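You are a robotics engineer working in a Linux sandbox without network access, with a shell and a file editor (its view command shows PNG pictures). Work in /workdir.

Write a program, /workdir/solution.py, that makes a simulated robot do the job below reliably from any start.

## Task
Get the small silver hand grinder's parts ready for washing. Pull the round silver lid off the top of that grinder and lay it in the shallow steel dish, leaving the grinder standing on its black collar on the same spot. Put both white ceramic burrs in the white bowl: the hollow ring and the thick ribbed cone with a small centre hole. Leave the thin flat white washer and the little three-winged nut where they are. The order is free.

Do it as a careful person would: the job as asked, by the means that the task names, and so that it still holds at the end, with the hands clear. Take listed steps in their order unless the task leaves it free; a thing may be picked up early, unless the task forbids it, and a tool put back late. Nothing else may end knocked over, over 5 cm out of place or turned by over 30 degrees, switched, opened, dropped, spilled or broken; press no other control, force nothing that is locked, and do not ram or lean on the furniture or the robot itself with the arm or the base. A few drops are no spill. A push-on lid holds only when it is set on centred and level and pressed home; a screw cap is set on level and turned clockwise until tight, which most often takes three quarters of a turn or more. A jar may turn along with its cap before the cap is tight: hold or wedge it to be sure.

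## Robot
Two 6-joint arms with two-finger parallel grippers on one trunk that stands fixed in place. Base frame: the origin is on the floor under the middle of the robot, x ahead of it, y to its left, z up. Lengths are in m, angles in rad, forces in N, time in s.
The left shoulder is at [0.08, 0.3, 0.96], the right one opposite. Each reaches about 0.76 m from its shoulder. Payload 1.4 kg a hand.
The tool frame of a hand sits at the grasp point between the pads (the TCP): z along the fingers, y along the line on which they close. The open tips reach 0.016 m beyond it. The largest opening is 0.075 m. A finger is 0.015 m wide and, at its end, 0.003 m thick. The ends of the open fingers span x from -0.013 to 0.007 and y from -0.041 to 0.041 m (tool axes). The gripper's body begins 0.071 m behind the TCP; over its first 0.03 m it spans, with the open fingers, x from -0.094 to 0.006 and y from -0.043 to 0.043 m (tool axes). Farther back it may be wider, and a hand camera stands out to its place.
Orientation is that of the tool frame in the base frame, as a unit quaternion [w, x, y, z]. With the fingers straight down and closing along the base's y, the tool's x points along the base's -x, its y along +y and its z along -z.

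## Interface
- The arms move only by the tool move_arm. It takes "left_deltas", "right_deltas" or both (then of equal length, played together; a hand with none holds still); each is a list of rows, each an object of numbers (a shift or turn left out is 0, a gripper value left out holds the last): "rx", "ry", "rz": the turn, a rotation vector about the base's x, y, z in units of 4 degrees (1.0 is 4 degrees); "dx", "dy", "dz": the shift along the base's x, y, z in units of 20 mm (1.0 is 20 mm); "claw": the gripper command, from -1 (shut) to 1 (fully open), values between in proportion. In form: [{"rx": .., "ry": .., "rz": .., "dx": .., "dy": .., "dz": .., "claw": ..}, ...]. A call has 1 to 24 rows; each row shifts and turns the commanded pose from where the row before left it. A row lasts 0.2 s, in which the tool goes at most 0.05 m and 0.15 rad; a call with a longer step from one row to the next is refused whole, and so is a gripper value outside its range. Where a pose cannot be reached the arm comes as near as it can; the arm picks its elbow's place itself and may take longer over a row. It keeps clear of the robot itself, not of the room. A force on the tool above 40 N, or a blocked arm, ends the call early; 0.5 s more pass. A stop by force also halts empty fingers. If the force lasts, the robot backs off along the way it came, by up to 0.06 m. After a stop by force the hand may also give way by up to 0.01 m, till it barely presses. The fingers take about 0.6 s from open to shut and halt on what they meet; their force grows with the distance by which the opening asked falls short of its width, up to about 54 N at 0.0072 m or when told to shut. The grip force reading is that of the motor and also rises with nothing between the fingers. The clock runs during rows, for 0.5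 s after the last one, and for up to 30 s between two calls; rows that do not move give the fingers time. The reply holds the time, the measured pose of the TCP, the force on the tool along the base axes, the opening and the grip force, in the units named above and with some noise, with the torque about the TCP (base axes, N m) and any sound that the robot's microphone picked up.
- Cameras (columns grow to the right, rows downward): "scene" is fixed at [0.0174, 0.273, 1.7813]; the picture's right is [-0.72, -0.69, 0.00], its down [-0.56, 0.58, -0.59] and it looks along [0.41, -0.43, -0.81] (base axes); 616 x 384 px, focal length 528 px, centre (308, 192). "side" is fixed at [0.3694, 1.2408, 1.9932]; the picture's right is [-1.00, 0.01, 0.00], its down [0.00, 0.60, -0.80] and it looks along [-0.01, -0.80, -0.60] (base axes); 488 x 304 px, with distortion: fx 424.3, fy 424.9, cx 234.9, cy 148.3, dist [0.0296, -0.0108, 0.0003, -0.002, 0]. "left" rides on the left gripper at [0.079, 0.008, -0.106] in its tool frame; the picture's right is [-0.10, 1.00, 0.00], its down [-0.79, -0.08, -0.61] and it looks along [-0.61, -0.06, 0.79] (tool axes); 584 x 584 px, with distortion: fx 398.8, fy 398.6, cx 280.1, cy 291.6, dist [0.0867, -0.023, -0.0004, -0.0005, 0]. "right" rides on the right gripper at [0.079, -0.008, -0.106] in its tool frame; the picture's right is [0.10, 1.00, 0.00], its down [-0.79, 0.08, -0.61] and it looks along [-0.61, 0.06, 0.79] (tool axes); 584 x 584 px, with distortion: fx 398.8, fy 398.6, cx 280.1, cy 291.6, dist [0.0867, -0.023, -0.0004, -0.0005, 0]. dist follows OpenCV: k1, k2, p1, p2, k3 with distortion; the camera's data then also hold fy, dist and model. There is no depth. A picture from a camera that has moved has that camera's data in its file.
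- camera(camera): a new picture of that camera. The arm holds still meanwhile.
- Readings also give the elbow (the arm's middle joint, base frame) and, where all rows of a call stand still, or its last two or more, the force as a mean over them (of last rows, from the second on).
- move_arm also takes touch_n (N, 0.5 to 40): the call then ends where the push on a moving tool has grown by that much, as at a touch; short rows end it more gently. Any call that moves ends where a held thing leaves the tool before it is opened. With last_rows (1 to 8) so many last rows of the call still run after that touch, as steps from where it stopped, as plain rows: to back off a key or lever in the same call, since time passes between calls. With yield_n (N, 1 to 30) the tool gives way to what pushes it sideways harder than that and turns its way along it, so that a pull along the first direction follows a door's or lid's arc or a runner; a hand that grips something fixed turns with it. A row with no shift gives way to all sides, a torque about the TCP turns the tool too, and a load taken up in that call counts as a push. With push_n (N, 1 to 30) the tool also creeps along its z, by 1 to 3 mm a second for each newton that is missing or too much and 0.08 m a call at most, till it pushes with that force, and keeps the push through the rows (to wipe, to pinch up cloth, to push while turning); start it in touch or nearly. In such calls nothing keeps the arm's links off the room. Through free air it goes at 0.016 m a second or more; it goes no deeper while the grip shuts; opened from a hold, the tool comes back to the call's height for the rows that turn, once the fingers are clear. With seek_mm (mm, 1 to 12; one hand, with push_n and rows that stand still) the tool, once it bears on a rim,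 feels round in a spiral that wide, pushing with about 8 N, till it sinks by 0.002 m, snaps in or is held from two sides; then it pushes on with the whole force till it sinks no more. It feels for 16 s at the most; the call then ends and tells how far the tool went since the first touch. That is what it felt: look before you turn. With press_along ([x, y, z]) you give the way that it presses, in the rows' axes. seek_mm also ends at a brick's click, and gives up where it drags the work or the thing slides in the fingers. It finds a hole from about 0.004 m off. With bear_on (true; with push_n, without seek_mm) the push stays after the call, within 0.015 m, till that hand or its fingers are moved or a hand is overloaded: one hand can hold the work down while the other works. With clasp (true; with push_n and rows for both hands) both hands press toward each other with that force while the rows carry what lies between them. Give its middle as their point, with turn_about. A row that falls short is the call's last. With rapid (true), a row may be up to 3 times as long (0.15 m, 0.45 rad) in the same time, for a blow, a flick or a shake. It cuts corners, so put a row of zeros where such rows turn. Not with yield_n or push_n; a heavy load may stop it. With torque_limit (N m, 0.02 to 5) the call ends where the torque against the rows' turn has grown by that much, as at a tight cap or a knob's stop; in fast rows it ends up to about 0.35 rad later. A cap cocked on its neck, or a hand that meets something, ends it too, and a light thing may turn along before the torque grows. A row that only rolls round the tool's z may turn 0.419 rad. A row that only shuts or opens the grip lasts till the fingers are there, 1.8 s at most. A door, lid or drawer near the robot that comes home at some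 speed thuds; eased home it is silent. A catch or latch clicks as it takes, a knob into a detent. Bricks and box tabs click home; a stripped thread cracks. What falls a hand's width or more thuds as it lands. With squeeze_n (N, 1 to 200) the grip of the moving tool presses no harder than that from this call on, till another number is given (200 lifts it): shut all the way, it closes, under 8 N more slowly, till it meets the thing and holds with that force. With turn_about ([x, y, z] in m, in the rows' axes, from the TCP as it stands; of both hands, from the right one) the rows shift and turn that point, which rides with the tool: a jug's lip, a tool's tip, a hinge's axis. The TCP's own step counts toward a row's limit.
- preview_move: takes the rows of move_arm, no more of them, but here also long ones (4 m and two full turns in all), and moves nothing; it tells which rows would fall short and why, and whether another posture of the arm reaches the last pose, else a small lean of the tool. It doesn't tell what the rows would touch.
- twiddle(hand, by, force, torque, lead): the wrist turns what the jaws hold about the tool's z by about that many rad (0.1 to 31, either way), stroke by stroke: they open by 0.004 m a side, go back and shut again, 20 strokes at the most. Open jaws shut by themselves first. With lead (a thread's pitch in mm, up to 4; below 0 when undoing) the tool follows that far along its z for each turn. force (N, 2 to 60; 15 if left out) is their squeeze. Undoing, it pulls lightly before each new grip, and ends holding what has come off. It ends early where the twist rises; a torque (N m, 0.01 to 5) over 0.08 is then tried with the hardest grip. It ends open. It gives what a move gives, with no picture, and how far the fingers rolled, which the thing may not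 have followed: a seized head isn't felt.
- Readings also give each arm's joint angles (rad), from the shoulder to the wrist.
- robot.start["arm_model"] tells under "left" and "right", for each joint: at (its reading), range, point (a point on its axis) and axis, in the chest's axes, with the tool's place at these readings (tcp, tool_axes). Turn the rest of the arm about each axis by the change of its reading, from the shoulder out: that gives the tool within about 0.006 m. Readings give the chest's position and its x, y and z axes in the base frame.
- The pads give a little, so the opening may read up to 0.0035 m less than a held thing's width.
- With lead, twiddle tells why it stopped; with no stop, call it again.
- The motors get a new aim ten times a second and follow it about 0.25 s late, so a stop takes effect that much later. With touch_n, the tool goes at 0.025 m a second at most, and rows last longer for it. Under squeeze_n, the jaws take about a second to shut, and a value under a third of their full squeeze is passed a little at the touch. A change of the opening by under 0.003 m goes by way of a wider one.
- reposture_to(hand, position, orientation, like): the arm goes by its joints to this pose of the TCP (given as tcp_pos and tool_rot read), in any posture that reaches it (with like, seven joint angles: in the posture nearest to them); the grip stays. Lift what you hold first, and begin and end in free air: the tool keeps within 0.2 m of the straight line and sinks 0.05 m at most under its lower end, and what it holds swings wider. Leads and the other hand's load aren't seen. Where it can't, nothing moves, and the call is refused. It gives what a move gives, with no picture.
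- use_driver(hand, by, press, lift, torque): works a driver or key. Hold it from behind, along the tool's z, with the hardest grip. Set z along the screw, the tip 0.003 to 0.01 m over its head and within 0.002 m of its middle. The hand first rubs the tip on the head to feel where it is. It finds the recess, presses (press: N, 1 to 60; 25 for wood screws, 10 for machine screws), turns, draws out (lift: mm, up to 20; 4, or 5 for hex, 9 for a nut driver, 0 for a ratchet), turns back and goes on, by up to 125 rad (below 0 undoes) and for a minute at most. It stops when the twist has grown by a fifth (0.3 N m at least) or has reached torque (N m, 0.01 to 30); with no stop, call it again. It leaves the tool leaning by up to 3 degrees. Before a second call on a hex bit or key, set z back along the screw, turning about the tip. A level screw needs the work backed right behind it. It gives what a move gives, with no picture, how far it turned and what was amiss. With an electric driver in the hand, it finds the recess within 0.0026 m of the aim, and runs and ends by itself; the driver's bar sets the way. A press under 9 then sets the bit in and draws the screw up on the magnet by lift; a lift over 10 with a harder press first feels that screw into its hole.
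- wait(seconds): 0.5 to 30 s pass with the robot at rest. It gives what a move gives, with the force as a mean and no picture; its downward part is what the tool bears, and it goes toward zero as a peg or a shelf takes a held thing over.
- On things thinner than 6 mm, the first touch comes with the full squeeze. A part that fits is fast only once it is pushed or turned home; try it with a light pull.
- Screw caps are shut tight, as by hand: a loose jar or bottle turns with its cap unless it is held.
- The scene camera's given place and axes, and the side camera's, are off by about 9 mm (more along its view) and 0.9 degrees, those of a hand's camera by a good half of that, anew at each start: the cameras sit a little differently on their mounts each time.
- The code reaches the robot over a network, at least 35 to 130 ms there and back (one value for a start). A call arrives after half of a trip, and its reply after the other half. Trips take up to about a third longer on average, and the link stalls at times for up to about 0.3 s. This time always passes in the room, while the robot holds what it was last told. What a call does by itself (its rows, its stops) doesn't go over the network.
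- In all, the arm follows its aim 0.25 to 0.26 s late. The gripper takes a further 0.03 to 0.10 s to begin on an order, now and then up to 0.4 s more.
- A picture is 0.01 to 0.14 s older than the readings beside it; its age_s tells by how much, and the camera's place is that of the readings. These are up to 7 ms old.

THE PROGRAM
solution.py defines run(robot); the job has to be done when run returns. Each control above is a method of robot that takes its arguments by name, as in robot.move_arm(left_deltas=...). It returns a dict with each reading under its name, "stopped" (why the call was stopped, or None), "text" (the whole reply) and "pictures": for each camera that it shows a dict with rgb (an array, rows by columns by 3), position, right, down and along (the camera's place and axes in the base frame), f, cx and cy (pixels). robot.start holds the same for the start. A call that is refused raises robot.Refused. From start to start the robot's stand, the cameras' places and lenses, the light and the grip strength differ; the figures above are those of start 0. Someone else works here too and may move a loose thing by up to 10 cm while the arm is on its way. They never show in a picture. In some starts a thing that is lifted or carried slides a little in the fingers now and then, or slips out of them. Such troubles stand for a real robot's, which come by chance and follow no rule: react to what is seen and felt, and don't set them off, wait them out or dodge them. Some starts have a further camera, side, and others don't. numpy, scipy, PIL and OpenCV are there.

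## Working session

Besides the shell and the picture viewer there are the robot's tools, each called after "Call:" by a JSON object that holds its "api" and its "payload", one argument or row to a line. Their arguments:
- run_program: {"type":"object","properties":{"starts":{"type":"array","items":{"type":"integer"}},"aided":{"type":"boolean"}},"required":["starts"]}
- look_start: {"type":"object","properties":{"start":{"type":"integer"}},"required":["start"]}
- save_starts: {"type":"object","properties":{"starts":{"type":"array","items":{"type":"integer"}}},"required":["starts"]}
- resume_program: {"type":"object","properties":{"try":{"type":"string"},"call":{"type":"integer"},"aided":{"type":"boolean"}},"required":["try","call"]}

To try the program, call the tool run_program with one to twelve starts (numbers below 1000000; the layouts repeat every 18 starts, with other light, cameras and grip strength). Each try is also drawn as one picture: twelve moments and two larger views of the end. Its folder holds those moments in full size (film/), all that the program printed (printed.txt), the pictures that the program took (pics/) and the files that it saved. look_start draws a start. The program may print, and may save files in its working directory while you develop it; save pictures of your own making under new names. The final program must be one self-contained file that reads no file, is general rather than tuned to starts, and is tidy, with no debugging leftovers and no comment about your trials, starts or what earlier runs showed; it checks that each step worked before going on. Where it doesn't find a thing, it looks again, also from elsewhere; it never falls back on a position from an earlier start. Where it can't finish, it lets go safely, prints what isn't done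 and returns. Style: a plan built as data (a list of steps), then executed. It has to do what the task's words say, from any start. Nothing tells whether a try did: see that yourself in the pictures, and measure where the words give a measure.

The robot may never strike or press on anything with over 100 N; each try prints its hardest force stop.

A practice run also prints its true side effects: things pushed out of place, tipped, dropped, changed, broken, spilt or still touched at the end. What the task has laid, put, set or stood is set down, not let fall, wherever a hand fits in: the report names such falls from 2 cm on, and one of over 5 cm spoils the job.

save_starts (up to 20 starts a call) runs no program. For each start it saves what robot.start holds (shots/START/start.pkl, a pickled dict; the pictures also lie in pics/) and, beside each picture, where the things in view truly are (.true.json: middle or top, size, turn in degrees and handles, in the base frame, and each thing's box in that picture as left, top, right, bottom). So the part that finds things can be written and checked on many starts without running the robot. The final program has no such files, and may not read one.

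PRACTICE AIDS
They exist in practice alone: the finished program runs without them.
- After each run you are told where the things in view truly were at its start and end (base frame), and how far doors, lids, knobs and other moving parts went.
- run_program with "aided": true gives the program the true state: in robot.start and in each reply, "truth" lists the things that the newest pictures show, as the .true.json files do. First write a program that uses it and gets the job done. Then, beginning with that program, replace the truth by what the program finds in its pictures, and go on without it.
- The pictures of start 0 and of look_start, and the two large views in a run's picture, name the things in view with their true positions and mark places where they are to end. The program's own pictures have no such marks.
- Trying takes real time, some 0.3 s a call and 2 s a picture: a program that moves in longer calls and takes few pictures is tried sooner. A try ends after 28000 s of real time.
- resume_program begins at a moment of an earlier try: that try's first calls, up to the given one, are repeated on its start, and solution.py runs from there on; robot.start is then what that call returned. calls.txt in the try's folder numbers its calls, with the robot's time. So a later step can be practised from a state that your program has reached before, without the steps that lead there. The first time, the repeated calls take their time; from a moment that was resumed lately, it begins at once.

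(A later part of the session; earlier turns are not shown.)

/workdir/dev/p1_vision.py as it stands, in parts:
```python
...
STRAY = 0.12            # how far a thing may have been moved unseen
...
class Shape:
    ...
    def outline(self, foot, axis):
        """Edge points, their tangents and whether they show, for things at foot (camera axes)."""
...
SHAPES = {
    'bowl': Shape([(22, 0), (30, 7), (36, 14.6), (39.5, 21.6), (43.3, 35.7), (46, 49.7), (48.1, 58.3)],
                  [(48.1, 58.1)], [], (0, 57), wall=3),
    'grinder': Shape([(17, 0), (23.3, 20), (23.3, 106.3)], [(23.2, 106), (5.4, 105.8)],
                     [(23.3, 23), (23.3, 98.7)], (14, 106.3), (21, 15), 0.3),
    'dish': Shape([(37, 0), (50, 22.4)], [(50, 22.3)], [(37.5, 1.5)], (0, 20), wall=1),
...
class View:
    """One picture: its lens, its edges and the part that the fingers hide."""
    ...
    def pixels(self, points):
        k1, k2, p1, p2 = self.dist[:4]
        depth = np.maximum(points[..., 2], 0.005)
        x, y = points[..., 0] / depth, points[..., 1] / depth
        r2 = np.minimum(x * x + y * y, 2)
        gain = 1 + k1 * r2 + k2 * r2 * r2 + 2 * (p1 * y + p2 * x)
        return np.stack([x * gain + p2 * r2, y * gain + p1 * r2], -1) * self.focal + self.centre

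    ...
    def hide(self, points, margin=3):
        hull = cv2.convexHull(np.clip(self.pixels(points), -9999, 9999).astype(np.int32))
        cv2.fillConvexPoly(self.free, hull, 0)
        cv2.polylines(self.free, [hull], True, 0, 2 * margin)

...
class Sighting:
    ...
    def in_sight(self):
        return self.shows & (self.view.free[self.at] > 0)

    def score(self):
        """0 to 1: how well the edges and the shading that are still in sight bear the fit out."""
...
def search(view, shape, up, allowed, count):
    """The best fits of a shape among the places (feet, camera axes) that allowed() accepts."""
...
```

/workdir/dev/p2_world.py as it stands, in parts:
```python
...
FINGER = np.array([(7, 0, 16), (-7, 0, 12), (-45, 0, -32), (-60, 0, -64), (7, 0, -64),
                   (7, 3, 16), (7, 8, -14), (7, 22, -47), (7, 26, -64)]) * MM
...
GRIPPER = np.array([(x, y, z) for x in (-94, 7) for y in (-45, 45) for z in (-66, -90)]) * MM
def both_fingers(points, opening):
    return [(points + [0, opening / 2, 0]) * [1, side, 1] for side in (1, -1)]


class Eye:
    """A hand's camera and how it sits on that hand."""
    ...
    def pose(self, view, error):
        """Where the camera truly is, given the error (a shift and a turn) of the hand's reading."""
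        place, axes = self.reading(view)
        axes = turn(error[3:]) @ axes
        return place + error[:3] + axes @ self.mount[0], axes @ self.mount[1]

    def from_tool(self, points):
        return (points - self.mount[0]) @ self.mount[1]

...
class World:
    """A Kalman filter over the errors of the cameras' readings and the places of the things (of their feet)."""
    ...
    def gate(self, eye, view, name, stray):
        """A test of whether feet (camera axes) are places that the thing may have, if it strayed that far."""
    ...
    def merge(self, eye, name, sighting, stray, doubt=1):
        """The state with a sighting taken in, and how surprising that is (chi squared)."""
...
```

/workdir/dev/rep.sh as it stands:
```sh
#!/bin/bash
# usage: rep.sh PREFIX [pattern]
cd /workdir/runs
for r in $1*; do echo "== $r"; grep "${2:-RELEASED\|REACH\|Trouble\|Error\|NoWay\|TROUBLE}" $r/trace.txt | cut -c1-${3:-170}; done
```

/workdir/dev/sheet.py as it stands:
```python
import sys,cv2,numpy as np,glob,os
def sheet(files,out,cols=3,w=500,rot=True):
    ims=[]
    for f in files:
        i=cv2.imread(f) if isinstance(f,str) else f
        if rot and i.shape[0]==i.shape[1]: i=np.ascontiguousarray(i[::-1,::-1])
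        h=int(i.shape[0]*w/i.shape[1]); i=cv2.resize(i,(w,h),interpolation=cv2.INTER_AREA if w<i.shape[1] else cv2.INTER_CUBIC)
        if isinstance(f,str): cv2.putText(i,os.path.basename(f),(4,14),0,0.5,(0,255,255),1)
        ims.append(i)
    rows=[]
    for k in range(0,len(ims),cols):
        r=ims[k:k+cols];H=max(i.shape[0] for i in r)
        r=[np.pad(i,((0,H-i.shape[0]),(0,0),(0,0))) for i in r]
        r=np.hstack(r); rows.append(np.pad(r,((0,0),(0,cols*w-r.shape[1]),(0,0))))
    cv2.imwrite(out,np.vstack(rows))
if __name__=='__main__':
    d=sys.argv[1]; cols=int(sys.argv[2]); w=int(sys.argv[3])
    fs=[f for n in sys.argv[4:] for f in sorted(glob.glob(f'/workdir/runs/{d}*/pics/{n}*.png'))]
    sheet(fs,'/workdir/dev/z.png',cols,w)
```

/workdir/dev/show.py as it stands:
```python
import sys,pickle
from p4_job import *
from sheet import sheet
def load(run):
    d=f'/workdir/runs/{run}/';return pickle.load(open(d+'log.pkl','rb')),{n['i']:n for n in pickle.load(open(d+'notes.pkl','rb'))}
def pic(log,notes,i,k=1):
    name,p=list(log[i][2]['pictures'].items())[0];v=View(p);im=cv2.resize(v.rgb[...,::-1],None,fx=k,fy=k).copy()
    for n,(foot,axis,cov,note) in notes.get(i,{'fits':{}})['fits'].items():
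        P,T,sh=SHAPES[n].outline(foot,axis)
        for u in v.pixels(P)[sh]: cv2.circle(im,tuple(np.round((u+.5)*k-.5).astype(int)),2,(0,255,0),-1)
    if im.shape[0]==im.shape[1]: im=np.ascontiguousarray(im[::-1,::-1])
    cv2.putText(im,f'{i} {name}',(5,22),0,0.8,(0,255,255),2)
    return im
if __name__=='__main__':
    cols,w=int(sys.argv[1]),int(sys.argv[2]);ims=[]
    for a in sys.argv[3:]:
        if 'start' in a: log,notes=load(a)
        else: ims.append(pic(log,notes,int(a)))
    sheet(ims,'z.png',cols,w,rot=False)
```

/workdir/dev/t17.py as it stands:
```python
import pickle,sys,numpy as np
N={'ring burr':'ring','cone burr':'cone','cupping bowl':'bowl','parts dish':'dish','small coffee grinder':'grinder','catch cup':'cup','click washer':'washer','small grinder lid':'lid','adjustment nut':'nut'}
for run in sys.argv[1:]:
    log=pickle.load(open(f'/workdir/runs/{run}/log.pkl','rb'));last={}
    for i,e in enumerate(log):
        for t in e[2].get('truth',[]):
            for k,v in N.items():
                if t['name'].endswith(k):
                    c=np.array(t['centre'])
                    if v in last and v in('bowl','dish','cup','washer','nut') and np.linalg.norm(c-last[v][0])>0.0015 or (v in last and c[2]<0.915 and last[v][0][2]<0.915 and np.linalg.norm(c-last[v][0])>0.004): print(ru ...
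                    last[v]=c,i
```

Call:
{"api": "run_program", "payload": {
  "starts": [12,14,15,16,17,1],
  "aided": true
}}

```text
start 12: the program ran to its end; ended at 383 s after 193 calls; force stops 0; side effects: none; picture: runs/022_start12/film.png
truly, at the start (base frame, m): small coffee grinder middle [0.58, -0.07, 0.961], turned 90.0 degrees; small grinder cone burr middle [0.59, 0.05, 0.908], turned 90.0 degrees; white cupping bowl middle [0.48, 0.03, 0.929], turned 90.0 degrees; small grinder ring burr middle [0.55, 0.13, 0.907], turned 90.0 degrees; small grinder catch cup middle [0.465, -0.296, 0.926], turned 90.0 degrees; steel parts dish middle [0.51, -0.19, 0.912], turned 90.0 degrees; dark roast jar middle [0.45, -0.64, 0.947], turned 90.0 degrees; small grinder lid middle [0.58, -0.07, 1.0], turned 90.0 degrees; dark roast jar lid middle [0.45, -0.64, 0.996], turned 90.0 degrees
truly, at the end (base frame, m): small coffee grinder middle [0.58, -0.07, 0.961], turned 90.0 degrees; small grinder cone burr middle [0.59, 0.05, 0.908], turned 90.0 degrees; white cupping bowl middle [0.479, 0.03, 0.929], turned 91.0 degrees; small grinder ring burr middle [0.543, 0.072, 0.907], turned 83.0 degrees; small grinder lid middle [0.58, -0.07, 1.0], turned 90.0 degrees; small grinder catch cup middle [0.465, -0.296, 0.926], turned 90.0 degrees; steel parts dish middle [0.51, -0.19, 0.912], turned 90.0 degrees; small grinder click washer middle [0.725, 0.008, 0.902], turned 105.0 degrees; small grinder adjustment nut middle [0.755, -0.012, 0.903], turned 130.0 degrees; small grinder crank handle middle [0.817, -0.121, 0.902], turned -112.0 degrees; small grinder crank knob middle [0.798, -0.169, 0.923], turned to -0.0 degrees (shut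 0.0, open 360.0); dark roast jar lid middle [0.45, -0.64, 0.996], turned 90.0 degrees
truly, parts that move: small grinder crank knob turns from 0 (shut) to 360 (open) degrees: -0 at the start, -0 to -0 on the way, -0 at the end
rm)
    ~~~~~~~~~^^^^^
  File "solution.py", line 1071, in park
    self.travel(arm, self.rest(arm))
    ~~~~~~~~~~~^^^^^^^^^^^^^^^^^^^^^
  File "solution.py", line 996, in travel
    raise NoWay(f'there is no free way for the {arm.name} arm')
<run_path>.NoWay: there is no free way for the left arm

start 14: the program ran to its end; ended at 382 s after 181 calls; force stops 0; side effects: grinder cone burr is still touched; picture: runs/022_start14/film.png
truly, at the start (base frame, m): small coffee grinder middle [0.58, -0.07, 0.961], turned 90.0 degrees; small grinder cone burr middle [0.59, 0.05, 0.908], turned 90.0 degrees; white cupping bowl middle [0.48, 0.03, 0.929], turned 90.0 degrees; small grinder ring burr middle [0.55, 0.13, 0.907], turned 90.0 degrees; small grinder catch cup middle [0.465, -0.296, 0.926], turned 90.0 degrees; steel parts dish middle [0.51, -0.19, 0.912], turned 90.0 degrees; dark roast jar middle [0.45, -0.64, 0.947], turned 90.0 degrees; small grinder lid middle [0.58, -0.07, 1.0], turned 90.0 degrees; coffee press middle [0.49, 0.63, 0.986], turned 110.0 degrees; dark roast jar lid middle [0.45, -0.64, 0.996], turned 90.0 degrees; plunger middle [0.499, 0.605, 1.023], turned 110.0 degrees
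truly, at the end (base frame, m): small coffee grinder middle [0.58, -0.07, 0.961], turned 90.0 degrees; small grinder cone burr middle [0.552, 0.028, 0.958], turned 91.0 degrees; white cupping bowl middle [0.466, 0.045, 0.929], turned 94.0 degrees; small grinder ring burr middle [0.623, 0.092, 0.907], turned 101.0 degrees; small grinder lid middle [0.58, -0.07, 1.0], turned 90.0 degrees; small grinder click washer middle [0.725, 0.008, 0.902], turned 105.0 degrees; small grinder adjustment nut middle [0.755, -0.012, 0.903], turned 130.0 degrees; steel parts dish middle [0.51, -0.19, 0.912], turned 90.0 degrees; small grinder crank handle middle [0.817, -0.121, 0.902], turned -112.0 degrees; small grinder crank knob middle [0.798, -0.169, 0.923], turned to -0.0 degrees (shut 0.0, open 360.0); small grinder catch cup middle [0.465, -0.296, 0.926], turned 90.0 degrees; plunger middle [0.499, 0.605, 1.023], turned 110.0 degrees; glass succulent planter middle [0.95, -0.05, 0.942], turned 90.0 degrees; steel dosing cup middle [0.85, 0.32, 0.93], turned 90.0 degrees; coffee press middle [0.49, 0.63, 0.986], turned 110.0 degrees
truly, parts that move: small grinder crank knob turns from 0 (shut) to 360 (open) degrees: -0 at the start, -0 to -0 on the way, -0 at the end

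start 15: the program ran to its end; ended at 299 s after 188 calls; force stops 0; side effects: none; picture: runs/022_start15/film.png
truly, at the start (base frame, m): small coffee grinder middle [0.63, -0.07, 0.961], turned 90.0 degrees; small grinder cone burr middle [0.64, 0.05, 0.908], turned 90.0 degrees; white cupping bowl middle [0.53, 0.03, 0.929], turned 90.0 degrees; small grinder ring burr middle [0.6, 0.13, 0.907], turned 90.0 degrees; small grinder catch cup middle [0.515, -0.296, 0.926], turned 90.0 degrees; steel parts dish middle [0.56, -0.19, 0.912], turned 90.0 degrees; dark roast jar middle [0.5, -0.64, 0.947], turned 90.0 degrees; coffee press middle [0.54, 0.63, 0.986], turned 110.0 degrees; dark roast jar lid middle [0.5, -0.64, 0.996], turned 90.0 degrees; small grinder lid middle [0.63, -0.07, 1.0], turned 90.0 degrees; plunger middle [0.549, 0.605, 1.023], turned 110.0 degrees
truly, at the end (base frame, m): small coffee grinder middle [0.629, -0.068, 0.961], turned 87.0 degrees; small grinder cone burr middle [0.528, 0.031, 0.915], turned 122.0 degrees; white cupping bowl middle [0.53, 0.03, 0.929], turned 90.0 degrees; small grinder ring burr middle [0.528, 0.032, 0.914], turned 83.0 degrees; small grinder catch cup middle [0.515, -0.296, 0.926], turned 90.0 degrees; small grinder lid middle [0.563, -0.191, 0.913], turned -58.0 degrees; steel parts dish middle [0.56, -0.19, 0.912], turned 90.0 degrees; plunger middle [0.549, 0.605, 1.023], turned 110.0 degrees
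truly, parts that move: small grinder crank knob turns from 0 (shut) to 360 (open) degrees: -0 at the start, -0 to -0 on the way, -0 at the end; small grinder shaft turns from 0 (shut) to 360 (open) degrees: -0 at the start, -0.7 to -0 on the way, -0.4 at the end; tall grinder crank knob turns from 0 (shut) to 360 (open) degrees: 0 at the start, 0 to 0 on the way, 0 at the end

start 16: the program ran to its end; ended at 251 s after 157 calls; force stops 0; side effects: none; picture: runs/022_start16/film.png
truly, at the start (base frame, m): small coffee grinder middle [0.58, -0.07, 0.961], turned 90.0 degrees; small grinder cone burr middle [0.59, 0.05, 0.908], turned 90.0 degrees; white cupping bowl middle [0.48, 0.03, 0.929], turned 90.0 degrees; small grinder ring burr middle [0.55, 0.13, 0.907], turned 90.0 degrees; small grinder catch cup middle [0.465, -0.296, 0.926], turned 90.0 degrees; steel parts dish middle [0.51, -0.19, 0.912], turned 90.0 degrees; dark roast jar middle [0.45, -0.64, 0.947], turned 90.0 degrees; coffee press middle [0.49, 0.63, 0.986], turned 110.0 degrees; small grinder lid middle [0.58, -0.07, 1.0], turned 90.0 degrees; dark roast jar lid middle [0.45, -0.64, 0.996], turned 90.0 degrees; plunger middle [0.499, 0.605, 1.023], turned 110.0 degrees
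truly, at the end (base frame, m): small coffee grinder middle [0.581, -0.07, 0.961], turned 90.0 degrees; small grinder cone burr middle [0.48, 0.03, 0.915], turned 131.0 degrees; white cupping bowl middle [0.48, 0.03, 0.929], turned 90.0 degrees; small grinder ring burr middle [0.479, 0.031, 0.914], turned 83.0 degrees; small grinder catch cup middle [0.465, -0.296, 0.926], turned 90.0 degrees; small grinder lid middle [0.512, -0.188, 0.913], turned 4.0 degrees; steel parts dish middle [0.51, -0.19, 0.912], turned 90.0 degrees; plunger middle [0.499, 0.605, 1.023], turned 110.0 degrees; dark roast jar lid middle [0.45, -0.64, 0.996], turned 90.0 degrees; coffee press middle [0.49, 0.63, 0.986], turned 110.0 degrees
truly, parts that move: small grinder crank knob turns from 0 (shut) to 360 (open) degrees: -0 at the start, -0 to -0 on the way, -0 at the end; small grinder shaft turns from 0 (shut) to 360 (open) degrees: -0 at the start, -0.1 to -0 on the way, -0 at the end; tall grinder crank knob turns from 0 (shut) to 360 (open) degrees: 0 at the start, 0 to 0 on the way, 0 at the end

start 17: the program ran to its end; ended at 277 s after 172 calls; force stops 0; side effects: none; picture: runs/022_start17/film.png
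truly, at the start (base frame, m): small coffee grinder middle [0.58, -0.07, 0.961], turned 90.0 degrees; small grinder cone burr middle [0.59, 0.05, 0.908], turned 90.0 degrees; white cupping bowl middle [0.48, 0.03, 0.929], turned 90.0 degrees; small grinder ring burr middle [0.55, 0.13, 0.907], turned 90.0 degrees; small grinder catch cup middle [0.465, -0.296, 0.926], turned 90.0 degrees; steel parts dish middle [0.51, -0.19, 0.912], turned 90.0 degrees; dark roast jar middle [0.45, -0.64, 0.947], turned 90.0 degrees; coffee press middle [0.49, 0.63, 0.986], turned 110.0 degrees; small grinder lid middle [0.58, -0.07, 1.0], turned 90.0 degrees; dark roast jar lid middle [0.45, -0.64, 0.996], turned 90.0 degrees; plunger middle [0.499, 0.605, 1.023], turned 110.0 degrees
truly, at the end (base frame, m): small coffee grinder middle [0.581, -0.068, 0.961], turned 90.0 degrees; small grinder cone burr middle [0.481, 0.031, 0.915], turned 126.0 degrees; white cupping bowl middle [0.48, 0.03, 0.929], turned 90.0 degrees; small grinder ring burr middle [0.48, 0.031, 0.914], turned 77.0 degrees; small grinder catch cup middle [0.465, -0.296, 0.926], turned 90.0 degrees; small grinder lid middle [0.498, -0.193, 0.913], turned -54.0 degrees; steel parts dish middle [0.497, -0.193, 0.912], turned 90.0 degrees; plunger middle [0.499, 0.605, 1.023], turned 110.0 degrees; dark roast jar lid middle [0.45, -0.64, 0.996], turned 90.0 degrees; coffee press middle [0.49, 0.63, 0.986], turned 110.0 degrees
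truly, parts that move: small grinder crank knob turns from 0 (shut) to 360 (open) degrees: -0 at the start, -0 to -0 on the way, -0 at the end; small grinder shaft turns from 0 (shut) to 360 (open) degrees: -0 at the start, -0.1 to -0 on the way, -0.1 at the end; tall grinder crank knob turns from 0 (shut) to 360 (open) degrees: 0 at the start, 0 to 0 on the way, 0 at the end

start 1: the program ran to its end; ended at 607 s after 342 calls; force stops 0; side effects: parts dish tipped; parts dish was pushed out of place; grinder lid is still touched; parts dish was dropped, not set down; picture: runs/022_start1/film.png
truly, at the start (base frame, m): small coffee grinder middle [0.63, -0.07, 0.961], turned 90.0 degrees; small grinder cone burr middle [0.64, 0.05, 0.908], turned 90.0 degrees; white cupping bowl middle [0.53, 0.03, 0.929], turned 90.0 degrees; small grinder ring burr middle [0.6, 0.13, 0.907], turned 90.0 degrees; small grinder catch cup middle [0.515, -0.296, 0.926], turned 90.0 degrees; steel parts dish middle [0.56, -0.19, 0.912], turned 90.0 degrees; dark roast jar middle [0.5, -0.64, 0.947], turned 90.0 degrees; coffee press middle [0.54, 0.63, 0.986], turned 110.0 degrees; dark roast jar lid middle [0.5, -0.64, 0.996], turned 90.0 degrees; small grinder lid middle [0.63, -0.07, 1.0], turned 90.0 degrees; plunger middle [0.549, 0.605, 1.023], turned 110.0 degrees
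truly, at the end (base frame, m): small coffee grinder middle [0.628, -0.069, 0.961], turned 91.0 degrees; small grinder cone burr middle [0.531, 0.03, 0.915], turned 77.0 degrees; white cupping bowl middle [0.53, 0.03, 0.929], turned 90.0 degrees; small grinder ring burr middle [0.531, 0.031, 0.914], turned 79.0 degrees; small grinder lid middle [0.37, -0.231, 1.103], turned -38.0 degrees; small grinder catch cup middle [0.515, -0.296, 0.926], turned 90.0 degrees; plunger middle [0.549, 0.605, 1.023], turned 110.0 degrees
truly, parts that move: small grinder crank knob turns from 0 (shut) to 360 (open) degrees: -0 at the start, -0 to -0 on the way, -0 at the end; small grinder shaft turns from 0 (shut) to 360 (open) degrees: -0 at the start, -0 to 0.1 on the way, 0.1 at the end
```

```bash
cd /workdir/dev; ./rep.sh 022 "STEP\|Trouble\|RELEASED\|grasp" 130 | awk '{printf "%s | ", $0} /==/ {print ""}' | sed 's/  */ /g; s/== /\n== /g; s/STEP //g; s/the //g'; python3 t17.py 022_start12 022_start14 022_start15 022_start17 022_start1
```

```text
== 022_start1 | 
 0 find things T0 | 16 put ring burr in bowl T16 | 31 grasp ring 0.0373 | 33 Trouble: left arm was stopped (stopped in row 8 (left hand): held thing left tool; commanded pose is now m | 34 Trouble: ring has slipped from left hand. | 42 put ring burr in bowl T66 | 62 grasp ring 0.0372 | 77 put cone burr in bowl T120 | 89 grasp cone 0.0266 | 105 hold grinder T164 | 124 grasp grinder 0.046 | 153 pull lid off T256 | 165 grasp lid 0.0456 | 178 lay lid in dish T290 | 240 Trouble: right hand does not come to rest at dish. | 241 lay lid in dish T385 | 258 Trouble: dish is not to be seen. | 259 lay lid in dish T423 | 259 Trouble: there is no free way for right arm. | 260 bring grinder back T430 | 273 stand grinder on its spot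 T454 | 280 RELEASED 0 [ 0.2 0.2 -0.6 0.2 0.1 -0.4] jump [ 1. -0.3 2. -0. -0. -0.1] | 285 pick up fallen lid T472 | 299 Trouble: dish is not to be seen. | 304 pick up fallen lid T517 | 318 Trouble: dish is not to be seen. | 323 pick up fallen lid T562 | 337 Trouble: dish is not to be seen. | 
== 022_start12 | 
 0 find things T0 | 16 put ring burr in bowl T17 | 29 grasp ring 0.0372 | 31 Trouble: left hand cannot get at bowl. | 36 put ring burr in bowl T56 | 36 Trouble: left hand cannot get at bowl. | 41 put ring burr in bowl T64 | 41 Trouble: left hand cannot get at bowl. | 46 put cone burr in bowl T72 | 80 Trouble: left hand does not come to rest at cone. | 85 put cone burr in bowl T134 | 118 Trouble: left hand does not come to rest at cone. | 123 put cone burr in bowl T194 | 154 Trouble: left hand does not come to rest at cone. | 159 hold grinder T255 | 168 Trouble: grinder is not to be seen. | 177 hold grinder T297 | 191 Trouble: grinder is not to be seen. | raise Trouble(f'{name} is not to be seen') | <run_path>.Trouble: grinder is not to be seen | 
== 022_start14 | 
 0 find things T0 | 16 put ring burr in bowl T17 | 42 Trouble: left hand does not come to rest at ring. | 51 put ring burr in bowl T108 | 86 Trouble: left hand does not come to rest at ring. | 95 put ring burr in bowl T195 | 125 Trouble: left hand does not come to rest at ring. | 134 put cone burr in bowl T278 | 149 grasp cone 0.0264 | 151 Trouble: right hand cannot get at bowl. | 156 put cone burr in bowl T315 | 156 Trouble: right hand cannot get at bowl. | 161 put cone burr in bowl T323 | 161 Trouble: right hand cannot get at bowl. | 166 hold grinder T330 | 166 Trouble: there is no free way for left arm. | 171 hold grinder T347 | 171 Trouble: there is no free way for left arm. | 176 hold grinder T364 |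 176 Trouble: there is no free way for left arm. | 
== 022_start15 | 
 0 find things T0 | 16 put ring burr in bowl T16 | 25 grasp ring 0.0372 | 41 put cone burr in bowl T66 | 59 grasp cone 0.0267 | 73 hold grinder T120 | 90 grasp grinder 0.0459 | 114 pull lid off T186 | 123 grasp lid 0.0459 | 144 lay lid in dish T226 | 157 bring grinder back T248 | 176 stand grinder on its spot T280 | 183 RELEASED 0 [-0.2 2. -0. 0.1 0.2 0.2] jump [ 0.8 -0.3 0.6 -0. 0.1 0.1] | 
== 022_start16 | 
 0 find things T0 | 16 put ring burr in bowl T16 | 27 grasp ring 0.0374 | 40 put cone burr in bowl T65 | 56 grasp cone 0.0267 | 68 hold grinder T112 | 80 grasp grinder 0.0462 | 90 pull lid off T160 | 102 grasp lid 0.0454 | 111 lay lid in dish T188 | 124 bring grinder back T209 | 136 stand grinder on its spot T224 | 152 RELEASED 1 [ 1.2 0.3 -0. 0.2 -0.2 0.3] jump [-0.2 -1.2 1.2 0.1 0.1 -0.1] | 
== 022_start17 | 
 0 find things T0 | 16 put ring burr in bowl T15 | 25 grasp ring 0.0372 | 39 put cone burr in bowl T62 | 50 grasp cone 0.0266 | 62 hold grinder T104 | 71 grasp grinder 0.046 | 95 pull lid off T166 | 107 grasp lid 0.0452 | 120 lay lid in dish T199 | 143 bring grinder back T231 | 158 stand grinder on its spot T258 | 167 RELEASED 0 [ 0.9 1.6 0. -0.2 -0.1 -0. ] jump [ 1.6 0. -0.1 -0. -0. -0. ] | 022_start14 19 20 ring [0.55  0.13  0.907] [0.623 0.092 0.907] 101.0 0
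022_start14 26 27 bowl [0.48  0.03  0.929] [0.474 0.032 0.929] 93.0 0
022_start14 64 65 bowl [0.474 0.032 0.929] [0.473 0.034 0.93 ] 88.0 2
022_start14 66 67 bowl [0.474 0.034 0.931] [0.474 0.037 0.933] 88.0 8
022_start14 68 69 bowl [0.474 0.038 0.934] [0.474 0.04  0.935] 88.0 14
022_start14 69 70 bowl [0.474 0.04  0.935] [0.475 0.041 0.936] 88.0 15
022_start14 74 75 bowl [0.475 0.042 0.936] [0.473 0.043 0.933] 89.0 7
022_start14 75 76 bowl [0.473 0.043 0.933] [0.469 0.048 0.929] 96.0 0
022_start14 80 81 bowl [0.469 0.048 0.929] [0.467 0.046 0.929] 94.0 0
022_start17 50 51 cone [0.59  0.051 0.908] [0.587 0.052 0.912] 91.0 1
022_start17 137 138 lid [ 0.511 -0.19   0.913] [ 0.498 -0.193  0.913] -54.0 0
022_start17 137 138 dish [ 0.511 -0.19   0.912] [ 0.497 -0.193  0.912] 90.0 0
022_start1 193 194 dish [ 0.561 -0.19   0.912] [ 0.511 -0.199  0.912] 92.0 0
022_start1 211 212 dish [ 0.512 -0.198  0.912] [ 0.453 -0.211  0.912] 92.0 0
022_start1 216 217 dish [ 0.453 -0.211  0.912] [ 0.465 -0.206  0.912] 95.0 0
022_start1 221 222 dish [ 0.465 -0.206  0.913] [ 0.447 -0.211  0.912] 94.0 0
```

```bash
cd /workdir/dev; sed -n '1,46p' /workdir/runs/022_start12/trace.txt | grep -v "move\|travel" | cut -c1-190; awk '$1>=46 && $1<=82' /workdir/runs/022_start12/trace.txt | grep -v "move\|travel"| cut -c1-190; echo; awk '$1<=43' /workdir/runs/022_start14/trace.txt | grep -v "travel"| cut -c1-190
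```

```text
  0 STEP find the things T0
  1   REACH ['right hand out of reach, approached as far as the arm can: row 8 (row 8: joint 4 at its end (1 is at the shoulder); short by 0.018 m and 0.0 rad)']
  5   calibrated 0.9861111111111112
  6 look r 0.0 0.0 0.0 0.0 0.0 0.0 |  t2
  8   REACH ['left hand out of reach, approached as far as the arm can: row 8 (row 8: joint 4 at its end (1 is at the shoulder); short by 0.021 m and 0.0 rad)']
 12   calibrated 0.9861111111111112
 13 look l -0.1 -0.3 -3.4 -2.1 -0.7 -0.2 | cup 0.64/3* (299 582) t3
 15 look l -3.3 -1.8 3.2 -3.5 -0.7 -0.0 | ring 0.81/2* (-24 -6) cone 0.77/0* (-30 -5) cup 0.68/10 (325 588) wash 0.61/2* bowl 0.66/9* (343 -55) t8
 16 look r -1.4 -1.5 -2.4 -0.1 1.7 1.9 | cone 0.84/1 (-25 -10) dish 0.85/1* (-7 -2) grin 0.71/0* (-17 -3) cup 0.56/8 (331 585) wash 0.60/2* bowl 0.51/15 (380 -82) t12
 16 STEP put the ring burr in the bowl T17
 16   goal ring [0.529 0.121 0.92 ] yaw -21 pitch 22
 19 look l -14.2 -5.5 0.9 -3.6 -2.4 2.5 | ring 0.91/5 (-16 -2) cone 0.82/0 (-18 -0) grin 0.69/5 (-16 1) wash 0.73/1* (-21 -0) bowl 0.43/8 (393 -63) t15
 24   settle 4 [ 1.3  0.1 -0.4]
 25 look l -16.1 -5.9 2.8 -3.3 -2.9 2.2 | ring 0.90/1 (-16 -2) wash 0.77/1 (-16 -3) bowl 0.47/11 (392 -61) t17
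 27   settle 0 [1.4 0.6 1. ]
 29   grasp ring 0.0372
 31 Trouble: the left hand cannot get at the bowl.
 33   REACH ['right hand out of reach, approached as far as the arm can: row 4 (row 4: joint 4 at its end (1 is at the shoulder); short by 0.009 m and 0.0 rad)']
 36 look r 1.9 -0.8 -3.8 0.7 1.4 2.3 | dish 0.85/0 (-3 2) cone 0.84/0 (-17 0) grin 0.72/2 (-14 1) wash 0.58/15 (13 -10) t19
 36 STEP put the ring burr in the bowl T56
 36 Trouble: the left hand cannot get at the bowl.
 38   REACH ['right hand out of reach, approached as far as the arm can: row 5 (row 5: joint 4 at its end (1 is at the shoulder); short by 0.011 m and 0.0 rad)']
 41 look r 1.2 -1.0 -3.2 0.8 1.4 2.2 | dish 0.82/0 (-3 2) cone 0.75/0 (-16 1) grin 0.64/1 (-13 2) wash 0.62/2 (15 -11) t21
 41 STEP put the ring burr in the bowl T64
 41 Trouble: the left hand cannot get at the bowl.
 43   REACH ['right hand out of reach, approached as far as the arm can: row 5 (row 5: joint 4 at its end (1 is at the shoulder); short by 0.011 m and 0.0 rad)']
 46 look r 0.6 -1.0 -3.0 0.8 1.4 2.1 | dish 0.85/0 (-3 2) cone 0.84/0 (-16 1) grin 0.69/1 (-13 2) wash 0.60/2 (16 -11) t23
 46 look r 0.6 -1.0 -3.0 0.8 1.4 2.1 | dish 0.85/0 (-3 2) cone 0.84/0 (-16 1) grin 0.69/1 (-13 2) wash 0.60/2 (16 -11) t23
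 46 STEP put the cone burr in the bowl T72
 46   goal cone [0.571 0.052 0.92 ] yaw -26 pitch 37
 49 look l -13.7 -5.9 1.8 -2.9 -3.4 2.6 | cone 0.61/1 (-16 2) grin 0.52/3 (-13 2) bowl 0.47/6 (396 -60) t25
 52   settle 2 [ 1.4  0.2 -0.3]
 53 look l -13.2 -6.2 2.0 -3.0 -3.7 2.5 | wash 0.52/16 (37 -29) bowl 0.34/1 (397 -59) t27
 54   goal cone [0.571 0.053 0.92 ] yaw -26 pitch 37
 56 look l -16.5 -3.9 3.9 -4.0 -3.1 2.8 | cone 0.90/2 (-16 2) grin 0.61/7 (-13 2) bowl 0.50/10 (397 -58) t29
 59   settle 2 [2.8 0.  3.4]
 60 look l -17.4 -3.1 4.3 -4.0 -3.1 2.8 | bowl 0.40/2 (397 -59) grin 0.48/15 (-13 2) t31
 61   goal cone [0.571 0.054 0.919] yaw -26 pitch 40
 63 look l -17.9 -2.6 6.1 -4.4 -2.8 2.9 | cone 0.91/2 (-16 2) grin 0.52/2 (-13 1) bowl 0.40/2 (397 -58) t32
 64   settle 0 [-1.4 -1.2  2.4]
 65 look l -16.0 -2.9 5.4 -4.7 -3.4 2.5 | bowl 0.50/3 (397 -59) grin 0.40/7 (-13 1) t35
 66   goal cone [0.571 0.053 0.919] yaw -26 pitch 40
 68 look l -17.7 -2.8 5.2 -4.6 -3.3 2.5 | cone 0.91/1 (-15 2) bowl 0.48/1 (397 -60) grin 0.48/5 (-13 1) t36
 71   settle 2 [ 2.5 -0.1  2.3]
 72 look l -17.2 -3.2 5.6 -4.8 -3.5 2.4 | bowl 0.46/2 (398 -59) t38
 73   goal cone [0.571 0.053 0.919] yaw -26 pitch 40
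 75 look l -18.4 -4.0 5.8 -4.5 -3.3 2.5 | cone 0.91/2 (-15 2) grin 0.51/4 (-13 1) bowl 0.44/2 (398 -59) t39
 78   settle 2 [ 2.4 -0.3  0.9]
 79 look l -18.0 -4.3 6.3 -4.7 -3.4 2.4 | bowl 0.48/3 (398 -59) t41
 80 Trouble: the left hand does not come to rest at the cone.
 82   REACH ['right hand out of reach, approached as far as the arm can: row 4 (row 4: joint 4 at its end (1 is at the shoulder); short by 0.004 m and 0.0 rad)']

  0 STEP find the things T0
  1   REACH ['right hand out of reach, approached as far as the arm can: row 8 (row 8: joint 4 at its end (1 is at the shoulder); short by 0.021 m and 0.0 rad)']
  1    move r -25.2 -47.6 -48.9 0.2 -1.9 0.0 F [ 2.5 -0.2  0.6] w 0.0751
  5   calibrated 0.9930555555555556
  6 look r -0.7 0.3 -2.7 1.7 4.3 0.1 | cup 0.62/4* (5 5) t2
  7    move r -7.8 -0.3 1.2 0.2 1.2 -0.4 F [-0.7 -0.8 -3.1] w 0.0751
  8   REACH ['left hand out of reach, approached as far as the arm can: row 8 (row 8: joint 4 at its end (1 is at the shoulder); short by 0.024 m and 0.0 rad)']
  8    move l -36.8 48.0 -49.5 -0.2 -0.1 -0.0 F [-4.2  1.2 -3.9] w 0.0751
 12   calibrated 1.0
 13 look l 0.0 0.0 0.0 0.0 0.0 0.0 |  t3
 14    move l -1.7 -0.2 0.4 -0.2 -0.2 0.1 F [-0.3 -0.1 -2.1] w 0.0751
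 15 look l -1.4 1.1 -0.2 1.6 -1.6 -0.9 | ring 0.82/0* (-2 5) cone 0.81/0* (0 6) cup 0.58/1 (6 4) bowl 0.64/2* (401 -33) wash 0.63/1* dish 0.55/2* (6 2) t9
 16 look r -0.0 -3.4 -9.3 -0.3 6.0 0.5 | cone 0.93/2 (-2 5) dish 0.82/0 (0 4) grin 0.77/0* (-1 5) cup 0.63/1 (1 2) wash 0.53/2* t13
 16 STEP put the ring burr in the bowl T17
 16   goal ring [0.545 0.136 0.92 ] yaw -19 pitch 22
 17    move l -1.7 0.5 -0.8 0.2 0.1 -0.4 F [-6.6  2.1 -2.6] w 0.0751
 19 look l -1.2 4.6 0.0 1.4 -0.8 -1.5 | ring 0.86/0 (-3 5) wash 0.80/2* (-3 8) bowl 0.55/3 (394 -36) grin 0.40/1 (-1 5) cone 0.32/0 (-2 5) t15
 20    move l 0.8 0.2 -0.8 0.2 0.7 -0.0 F [ 0.  -0.3  2.3] w 0.058
 20   settle 0 [ 0.7  0.4 -0.8]
 21 look l -1.5 4.6 0.1 1.5 -0.8 -1.5 | wash 0.75/1 (-4 9) ring 0.84/2* (-4 6) t18
 22    move l 2.0 0.1 -1.0 0.2 -0.0 -0.0 F [ 0.3  0.4 -2.4] w 0.058
 22   goal ring [0.615 0.097 0.92 ] yaw 10 pitch 40
 23    move l 1.8 -0.8 6.9 -0.8 -1.0 -0.3 F [-0.1  0.2  0. ] w 0.058
 24 look l -0.2 6.2 0.8 2.2 -0.3 -1.4 | ring 0.95/0 (-3 5) wash 0.81/1 (-2 6) cone 0.55/0 (-2 5) t20
 25    move l 0.9 -2.3 3.0 -0.2 -0.2 -0.1 F [-1.2  0.4  2.4] w 0.058
 25   settle 0 [-0.  -2.5  3. ]
 26 look l -0.2 6.2 0.8 2.2 -0.3 -1.4 |  t25
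 27    move l -2.2 5.2 -14.4 1.1 2.0 0.3 F [ 4.6 -2.2 -0.5] w 0.058
 27   goal ring [0.616 0.096 0.919] yaw 22 pitch 46
 28    move l 1.1 -0.3 0.8 0.1 -0.1 -0.0 F [-0.1 -0.1 -1.6] w 0.058
 29 look l -1.2 5.8 0.1 2.0 0.5 -1.4 | wash 0.81/1 (-5 5) t28
 30    move l -0.8 1.3 5.5 -0.2 -0.6 -0.0 F [ 3.  -1.9  2. ] w 0.058
 31 look l 2.2 4.6 3.6 0.3 -0.3 -2.6 | ring 0.61/2 (-3 5) grin 0.34/2 (-1 5) t31
 32    move l 2.7 -0.5 1.7 -0.2 -0.0 0.1 F [ 0.8 -0.2  2.3] w 0.058
 32   goal ring [0.616 0.096 0.919] yaw 16 pitch 43
 33    move l -1.4 0.1 1.9 -0.2 -0.2 -0.3 F [-1.7  1.1 -1. ] w 0.058
 34 look l -0.0 7.0 1.2 2.1 0.2 -2.6 | wash 0.82/1 (-6 4) ring 0.55/1 (-3 5) t35
 35    move l 2.0 -1.1 2.5 -0.2 -0.0 0.4 F [-12.6   7.   -2.7] w 0.058
 35   settle 0 [ 1.4 -1.7  2.5]
 36 look l -0.0 7.0 1.2 2.1 0.2 -2.6 |  t40
 37    move l -1.6 2.8 -10.5 0.5 1.6 -0.2 F [ 7.8 -4.6  1.3] w 0.058
 37   goal ring [0.616 0.095 0.919] yaw 22 pitch 46
 38    move l -0.0 -0.8 3.2 0.2 -0.4 -0.0 F [ 0.7  0.5 -1.9] w 0.058
 39 look l 3.1 3.4 1.3 2.1 0.0 2.3 | wash 0.84/0 (11 12) bowl 0.53/8 (403 -47) t43
 40    move l 2.6 3.0 2.1 0.3 0.2 0.2 F [ 2.9 -2.   1.4] w 0.058
 41 look l 4.1 -8.9 3.7 1.7 -0.3 -1.7 | ring 0.62/4 (-1 1) t46
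 42    move l -0.1 -1.0 2.7 -0.3 -0.9 -0.1 F [ 0.  -0.3  0.6] w 0.058
 42 Trouble: the left hand does not come to rest at the ring.
```

```bash
cd /workdir/dev; python3 show.py 4 440 022_start12 6 13 15 16 022_start14 6 13 15 16
```

```text
(no output)
```

View /workdir/dev/z.png

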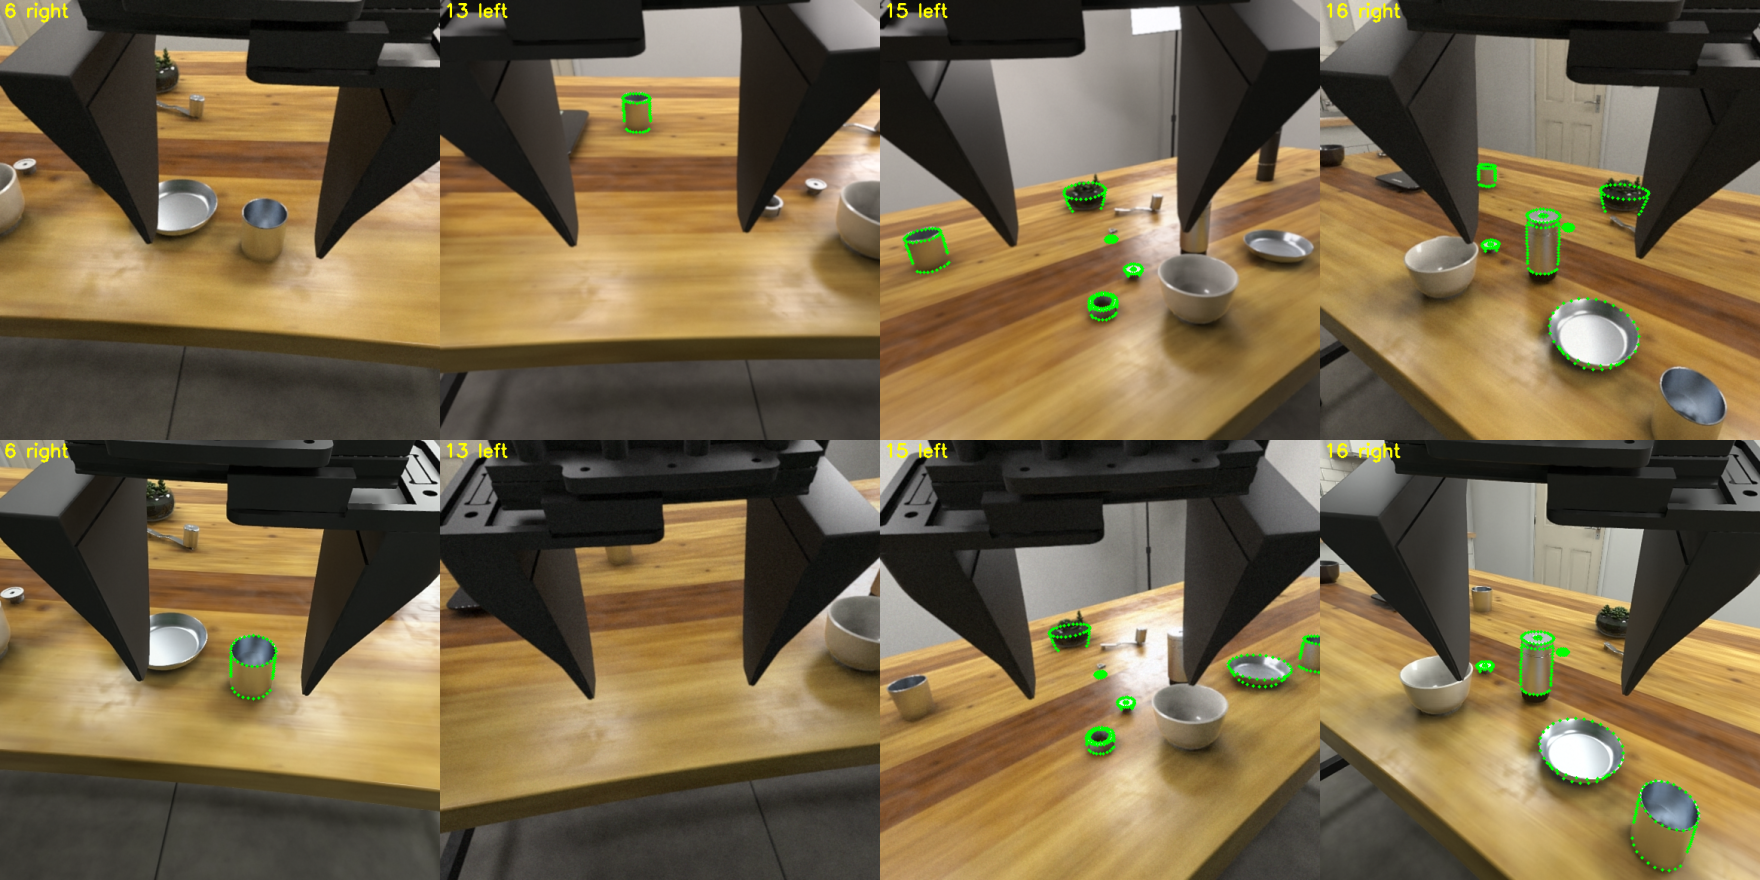

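```bash
cd /workdir/dev; cat > t19.py <<'E'
import sys,pickle,time
from p4_job import *
from show import load
N={'ring burr':'ring','cone burr':'cone','cupping bowl':'bowl','parts dish':'dish','small coffee grinder':'grinder','catch cup':'cup','click washer':'washer','small grinder lid':'lid'}
def truth(e): return {v:t for t in e[2].get('truth',[]) for k,v in N.items() if t['name'].endswith(k) and 'tall' not in t['name']}
if __name__=='__main__':
  for run,i,name in (('022_start12',15,'bowl'),('022_start12',16,'bowl'),('022_start14',15,'bowl'),('022_start14',16,'bowl'),('022_start12',6,'cup'),('022_start12',15,'dish')):
    log,notes=load(run);n=notes[i];v=View(log[i][2]['pictures'][n['arm']])
    eye=Eye.__new__(Eye);eye.name=n['arm'];eye.told=n['told'];eye.mount=n['mount']
    for part in both_fingers(FINGER,n['opening'])+[GRIPPER]: v.hide(eye.from_tool(part))
    W=World([eye]);W.x[W.slots[eye.name]]=n['error']*0
    place,axes=eye.pose(v,np.zeros(6))
    fits=search(v,SHAPES[name],axes[2],W.gate(eye,v,name,STRAY),8)
    print(run,i,name,truth(log[i]).get(name,{}).get('centre'))
    for f in fits: print('   %.2f'%f.score(),np.round(place+axes@f.foot,3),'chi %.1f'%W.merge(eye,name,f,STRAY)[2],np.round((f.hits*f.in_sight())@f.shape.part/((f.in_sight())@f.shape.part+1e-9),2),v.light[f.spots].round())
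E
python3 t19.py
```

```text
022_start12 15 bowl [0.48, 0.03, 0.929]
   0.69 [ 0.844 -0.021  0.868] chi 7.3 [0.57 0.77 0.91] [31.]
   0.67 [ 0.84  -0.021  0.871] chi 11.2 [0.57 0.75 0.83] [31.]
   0.65 [0.466 0.028 0.87 ] chi 5.3 [0.85 0.33 0.67] [102.]
   0.61 [ 0.472 -0.173  0.836] chi 15.4 [0.85 0.59 0.27] [123.]
   0.54 [ 0.469 -0.168  0.839] chi 13.2 [0.9  0.43 0.17] [123.]
   0.46 [0.476 0.014 0.859] chi 8.6 [0.69 0.05 0.7 ] [108.]
   0.34 [ 0.86  -0.023  0.885] chi 3.3 [0.33 0.38 0.3 ] [149.]
   0.24 [0.513 0.076 0.943] chi 21.1 [0.25 0.17 0.29] [210.]
022_start12 16 bowl [0.48, 0.03, 0.929]
   0.80 [0.486 0.026 0.899] chi 0.8 [0.93 0.54 0.87] [130.]
   0.79 [0.486 0.027 0.898] chi 0.9 [0.93 0.52 0.87] [130.]
   0.60 [ 0.504 -0.199  0.88 ] chi 5.1 [0.92 0.29 0.43] [226.]
   0.54 [0.837 0.098 0.818] chi 10.7 [0.6  0.71 0.32] [80.]
   0.53 [ 0.532 -0.187  0.856] chi 18.6 [0.49 0.55 0.61] [237.]
   0.47 [ 0.478 -0.197  0.909] chi 5.3 [0.53 0.45 0.36] [231.]
   0.30 [ 0.497 -0.187  0.877] chi 6.7 [0.32 0.14 0.49] [246.]
   0.23 [ 0.545 -0.074  0.934] chi 4.8 [0.21 0.16 0.34] [95.]
022_start14 15 bowl [0.48, 0.03, 0.929]
   0.64 [0.872 0.001 0.895] chi 2.7 [0.61 0.55 0.82] [44.]
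   0.63 [0.488 0.017 0.894] chi 1.0 [0.82 0.27 0.73] [122.]
   0.61 [0.489 0.017 0.894] chi 1.0 [0.8  0.27 0.68] [122.]
   0.59 [ 0.513 -0.187  0.875] chi 9.7 [0.8  0.39 0.42] [127.]
   0.54 [ 0.506 -0.175  0.88 ] chi 6.4 [0.94 0.39 0.16] [127.]
   0.44 [ 0.556 -0.268  0.818] chi 9.6 [0.68 0.31 0.22] [144.]
   0.39 [0.805 0.036 0.944] chi 5.2 [0.26 0.56 0.59] [100.]
   0.35 [0.78  0.053 0.934] chi 4.3 [0.45 0.   0.82] [29.]
022_start14 16 bowl [0.48, 0.03, 0.929]
   0.81 [0.502 0.038 0.926] chi 3.7 [0.91 0.66 0.89] [137.]
   0.60 [ 0.525 -0.187  0.9  ] chi 5.6 [0.86 0.32 0.46] [253.]
   0.57 [ 0.521 -0.188  0.903] chi 3.3 [0.94 0.21 0.42] [253.]
   0.55 [0.869 0.122 0.876] chi 4.4 [0.56 0.72 0.38] [149.]
   0.49 [ 0.546 -0.178  0.887] chi 2.7 [0.52 0.47 0.44] [246.]
   0.49 [0.489 0.015 0.938] chi 8.7 [0.76 0.73 0.07] [135.]
   0.40 [0.579 0.143 0.81 ] chi 32.2 [0.43 0.45 0.32] [115.]
   0.39 [ 0.549 -0.168  0.858] chi 14.0 [0.5  0.45 0.17] [254.]
022_start12 6 cup [0.465, -0.296, 0.926]
   0.51 [ 0.462 -0.3    0.905] chi 2.7 [0.59 0.45 0.31 0.7 ] [99.]
   0.50 [ 0.459 -0.299  0.908] chi 2.9 [0.56 0.54 0.24 0.74] [99.]
   0.50 [ 0.48  -0.303  0.895] chi 4.7 [0.85 0.63 0.05 0.67] [96.]
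   0.48 [ 0.48  -0.303  0.895] chi 4.9 [0.87 0.6  0.05 0.58] [97.]
   0.31 [ 0.506 -0.3    0.88 ] chi 4.5 [0.22 0.09 0.77 0.44] [102.]
   0.26 [ 0.477 -0.211  0.919] chi 17.0 [0.32 0.33 0.02 0.47] [65.]
   0.24 [ 0.462 -0.218  0.93 ] chi 8.0 [0.18 0.36 0.09 0.41] [71.]
   0.22 [ 0.5   -0.213  0.905] chi 9.9 [0.31 0.29 0.04 0.28] [80.]
022_start12 15 dish [0.51, -0.19, 0.912]
   0.53 [ 0.495 -0.228  0.84 ] chi 10.3 [0.64 0.56 0.28 0.55] [128.]
   0.53 [ 0.872 -0.036  0.88 ] chi 6.5 [0.49 0.29 0.89 0.86] [49.]
   0.50 [ 0.479 -0.185  0.864] chi 3.4 [0.92 0.14 0.29 0.56] [123.]
   0.45 [ 0.494 -0.005  0.878] chi 2.5 [0.63 0.21 0.52 0.43] [103.]
   0.38 [0.461 0.029 0.923] chi 2.8 [0.29 0.11 0.8  0.93] [115.]
   0.37 [ 0.496 -0.218  0.822] chi 35.5 [0.56 0.   0.6  0.59] [127.]
   0.33 [ 0.439 -0.119  0.903] chi 5.2 [0.52 0.04 0.21 0.85] [145.]
   0.33 [ 0.841 -0.014  0.871] chi 2.1 [0.35 0.12 0.46 0.62] [30.]
```

```bash
cd /workdir/dev; cat > t20.py <<'E'
from t19 import *
from sheet import sheet
ims=[]
for run,i,name in (('022_start12',15,'bowl'),('022_start14',15,'bowl'),('022_start12',16,'bowl'),('022_start12',6,'cup'),('022_start12',15,'dish'),('022_start14',6,'cup')):
    log,notes=load(run);n=notes[i];v=View(log[i][2]['pictures'][n['arm']])
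    eye=Eye.__new__(Eye);eye.name=n['arm'];eye.told=n['told'];eye.mount=n['mount']
    for part in both_fingers(FINGER,n['opening'])+[GRIPPER]: v.hide(eye.from_tool(part))
    W=World([eye]);place,axes=eye.pose(v,np.zeros(6))
    c=np.array(truth(log[i])[name]['centre']);c[2]=0.9
    fits=[f for f in search(v,SHAPES[name],axes[2],W.gate(eye,v,name,STRAY),8) if np.linalg.norm((place+axes@f.foot-c)[:2])<0.04]
    f=fits[0];P,T,sh=f.shape.outline(f.foot,f.axis);uv=v.pixels(P);m=uv[sh].mean(0).astype(int);h=int(f.size*1.35)+4;k=480/(2*h)
    pad=cv2.copyMakeBorder(v.rgb[...,::-1],100,100,100,100,0)
    im=cv2.resize(pad[m[1]-h+100:m[1]+h+100,m[0]-h+100:m[0]+h+100],(480,480),interpolation=cv2.INTER_CUBIC)
    for u,hit in zip(uv[sh],f.hits[sh]): cv2.circle(im,tuple(np.round((u-m+h+.5)*k-.5).astype(int)),2,(0,int(255*hit),int(255*(1-hit))),-1)
    ims.append(np.ascontiguousarray(im[::-1,::-1]))
sheet(ims,'z.png',3,480,rot=False)
E
python3 t20.py
```

```text
(no output)
```

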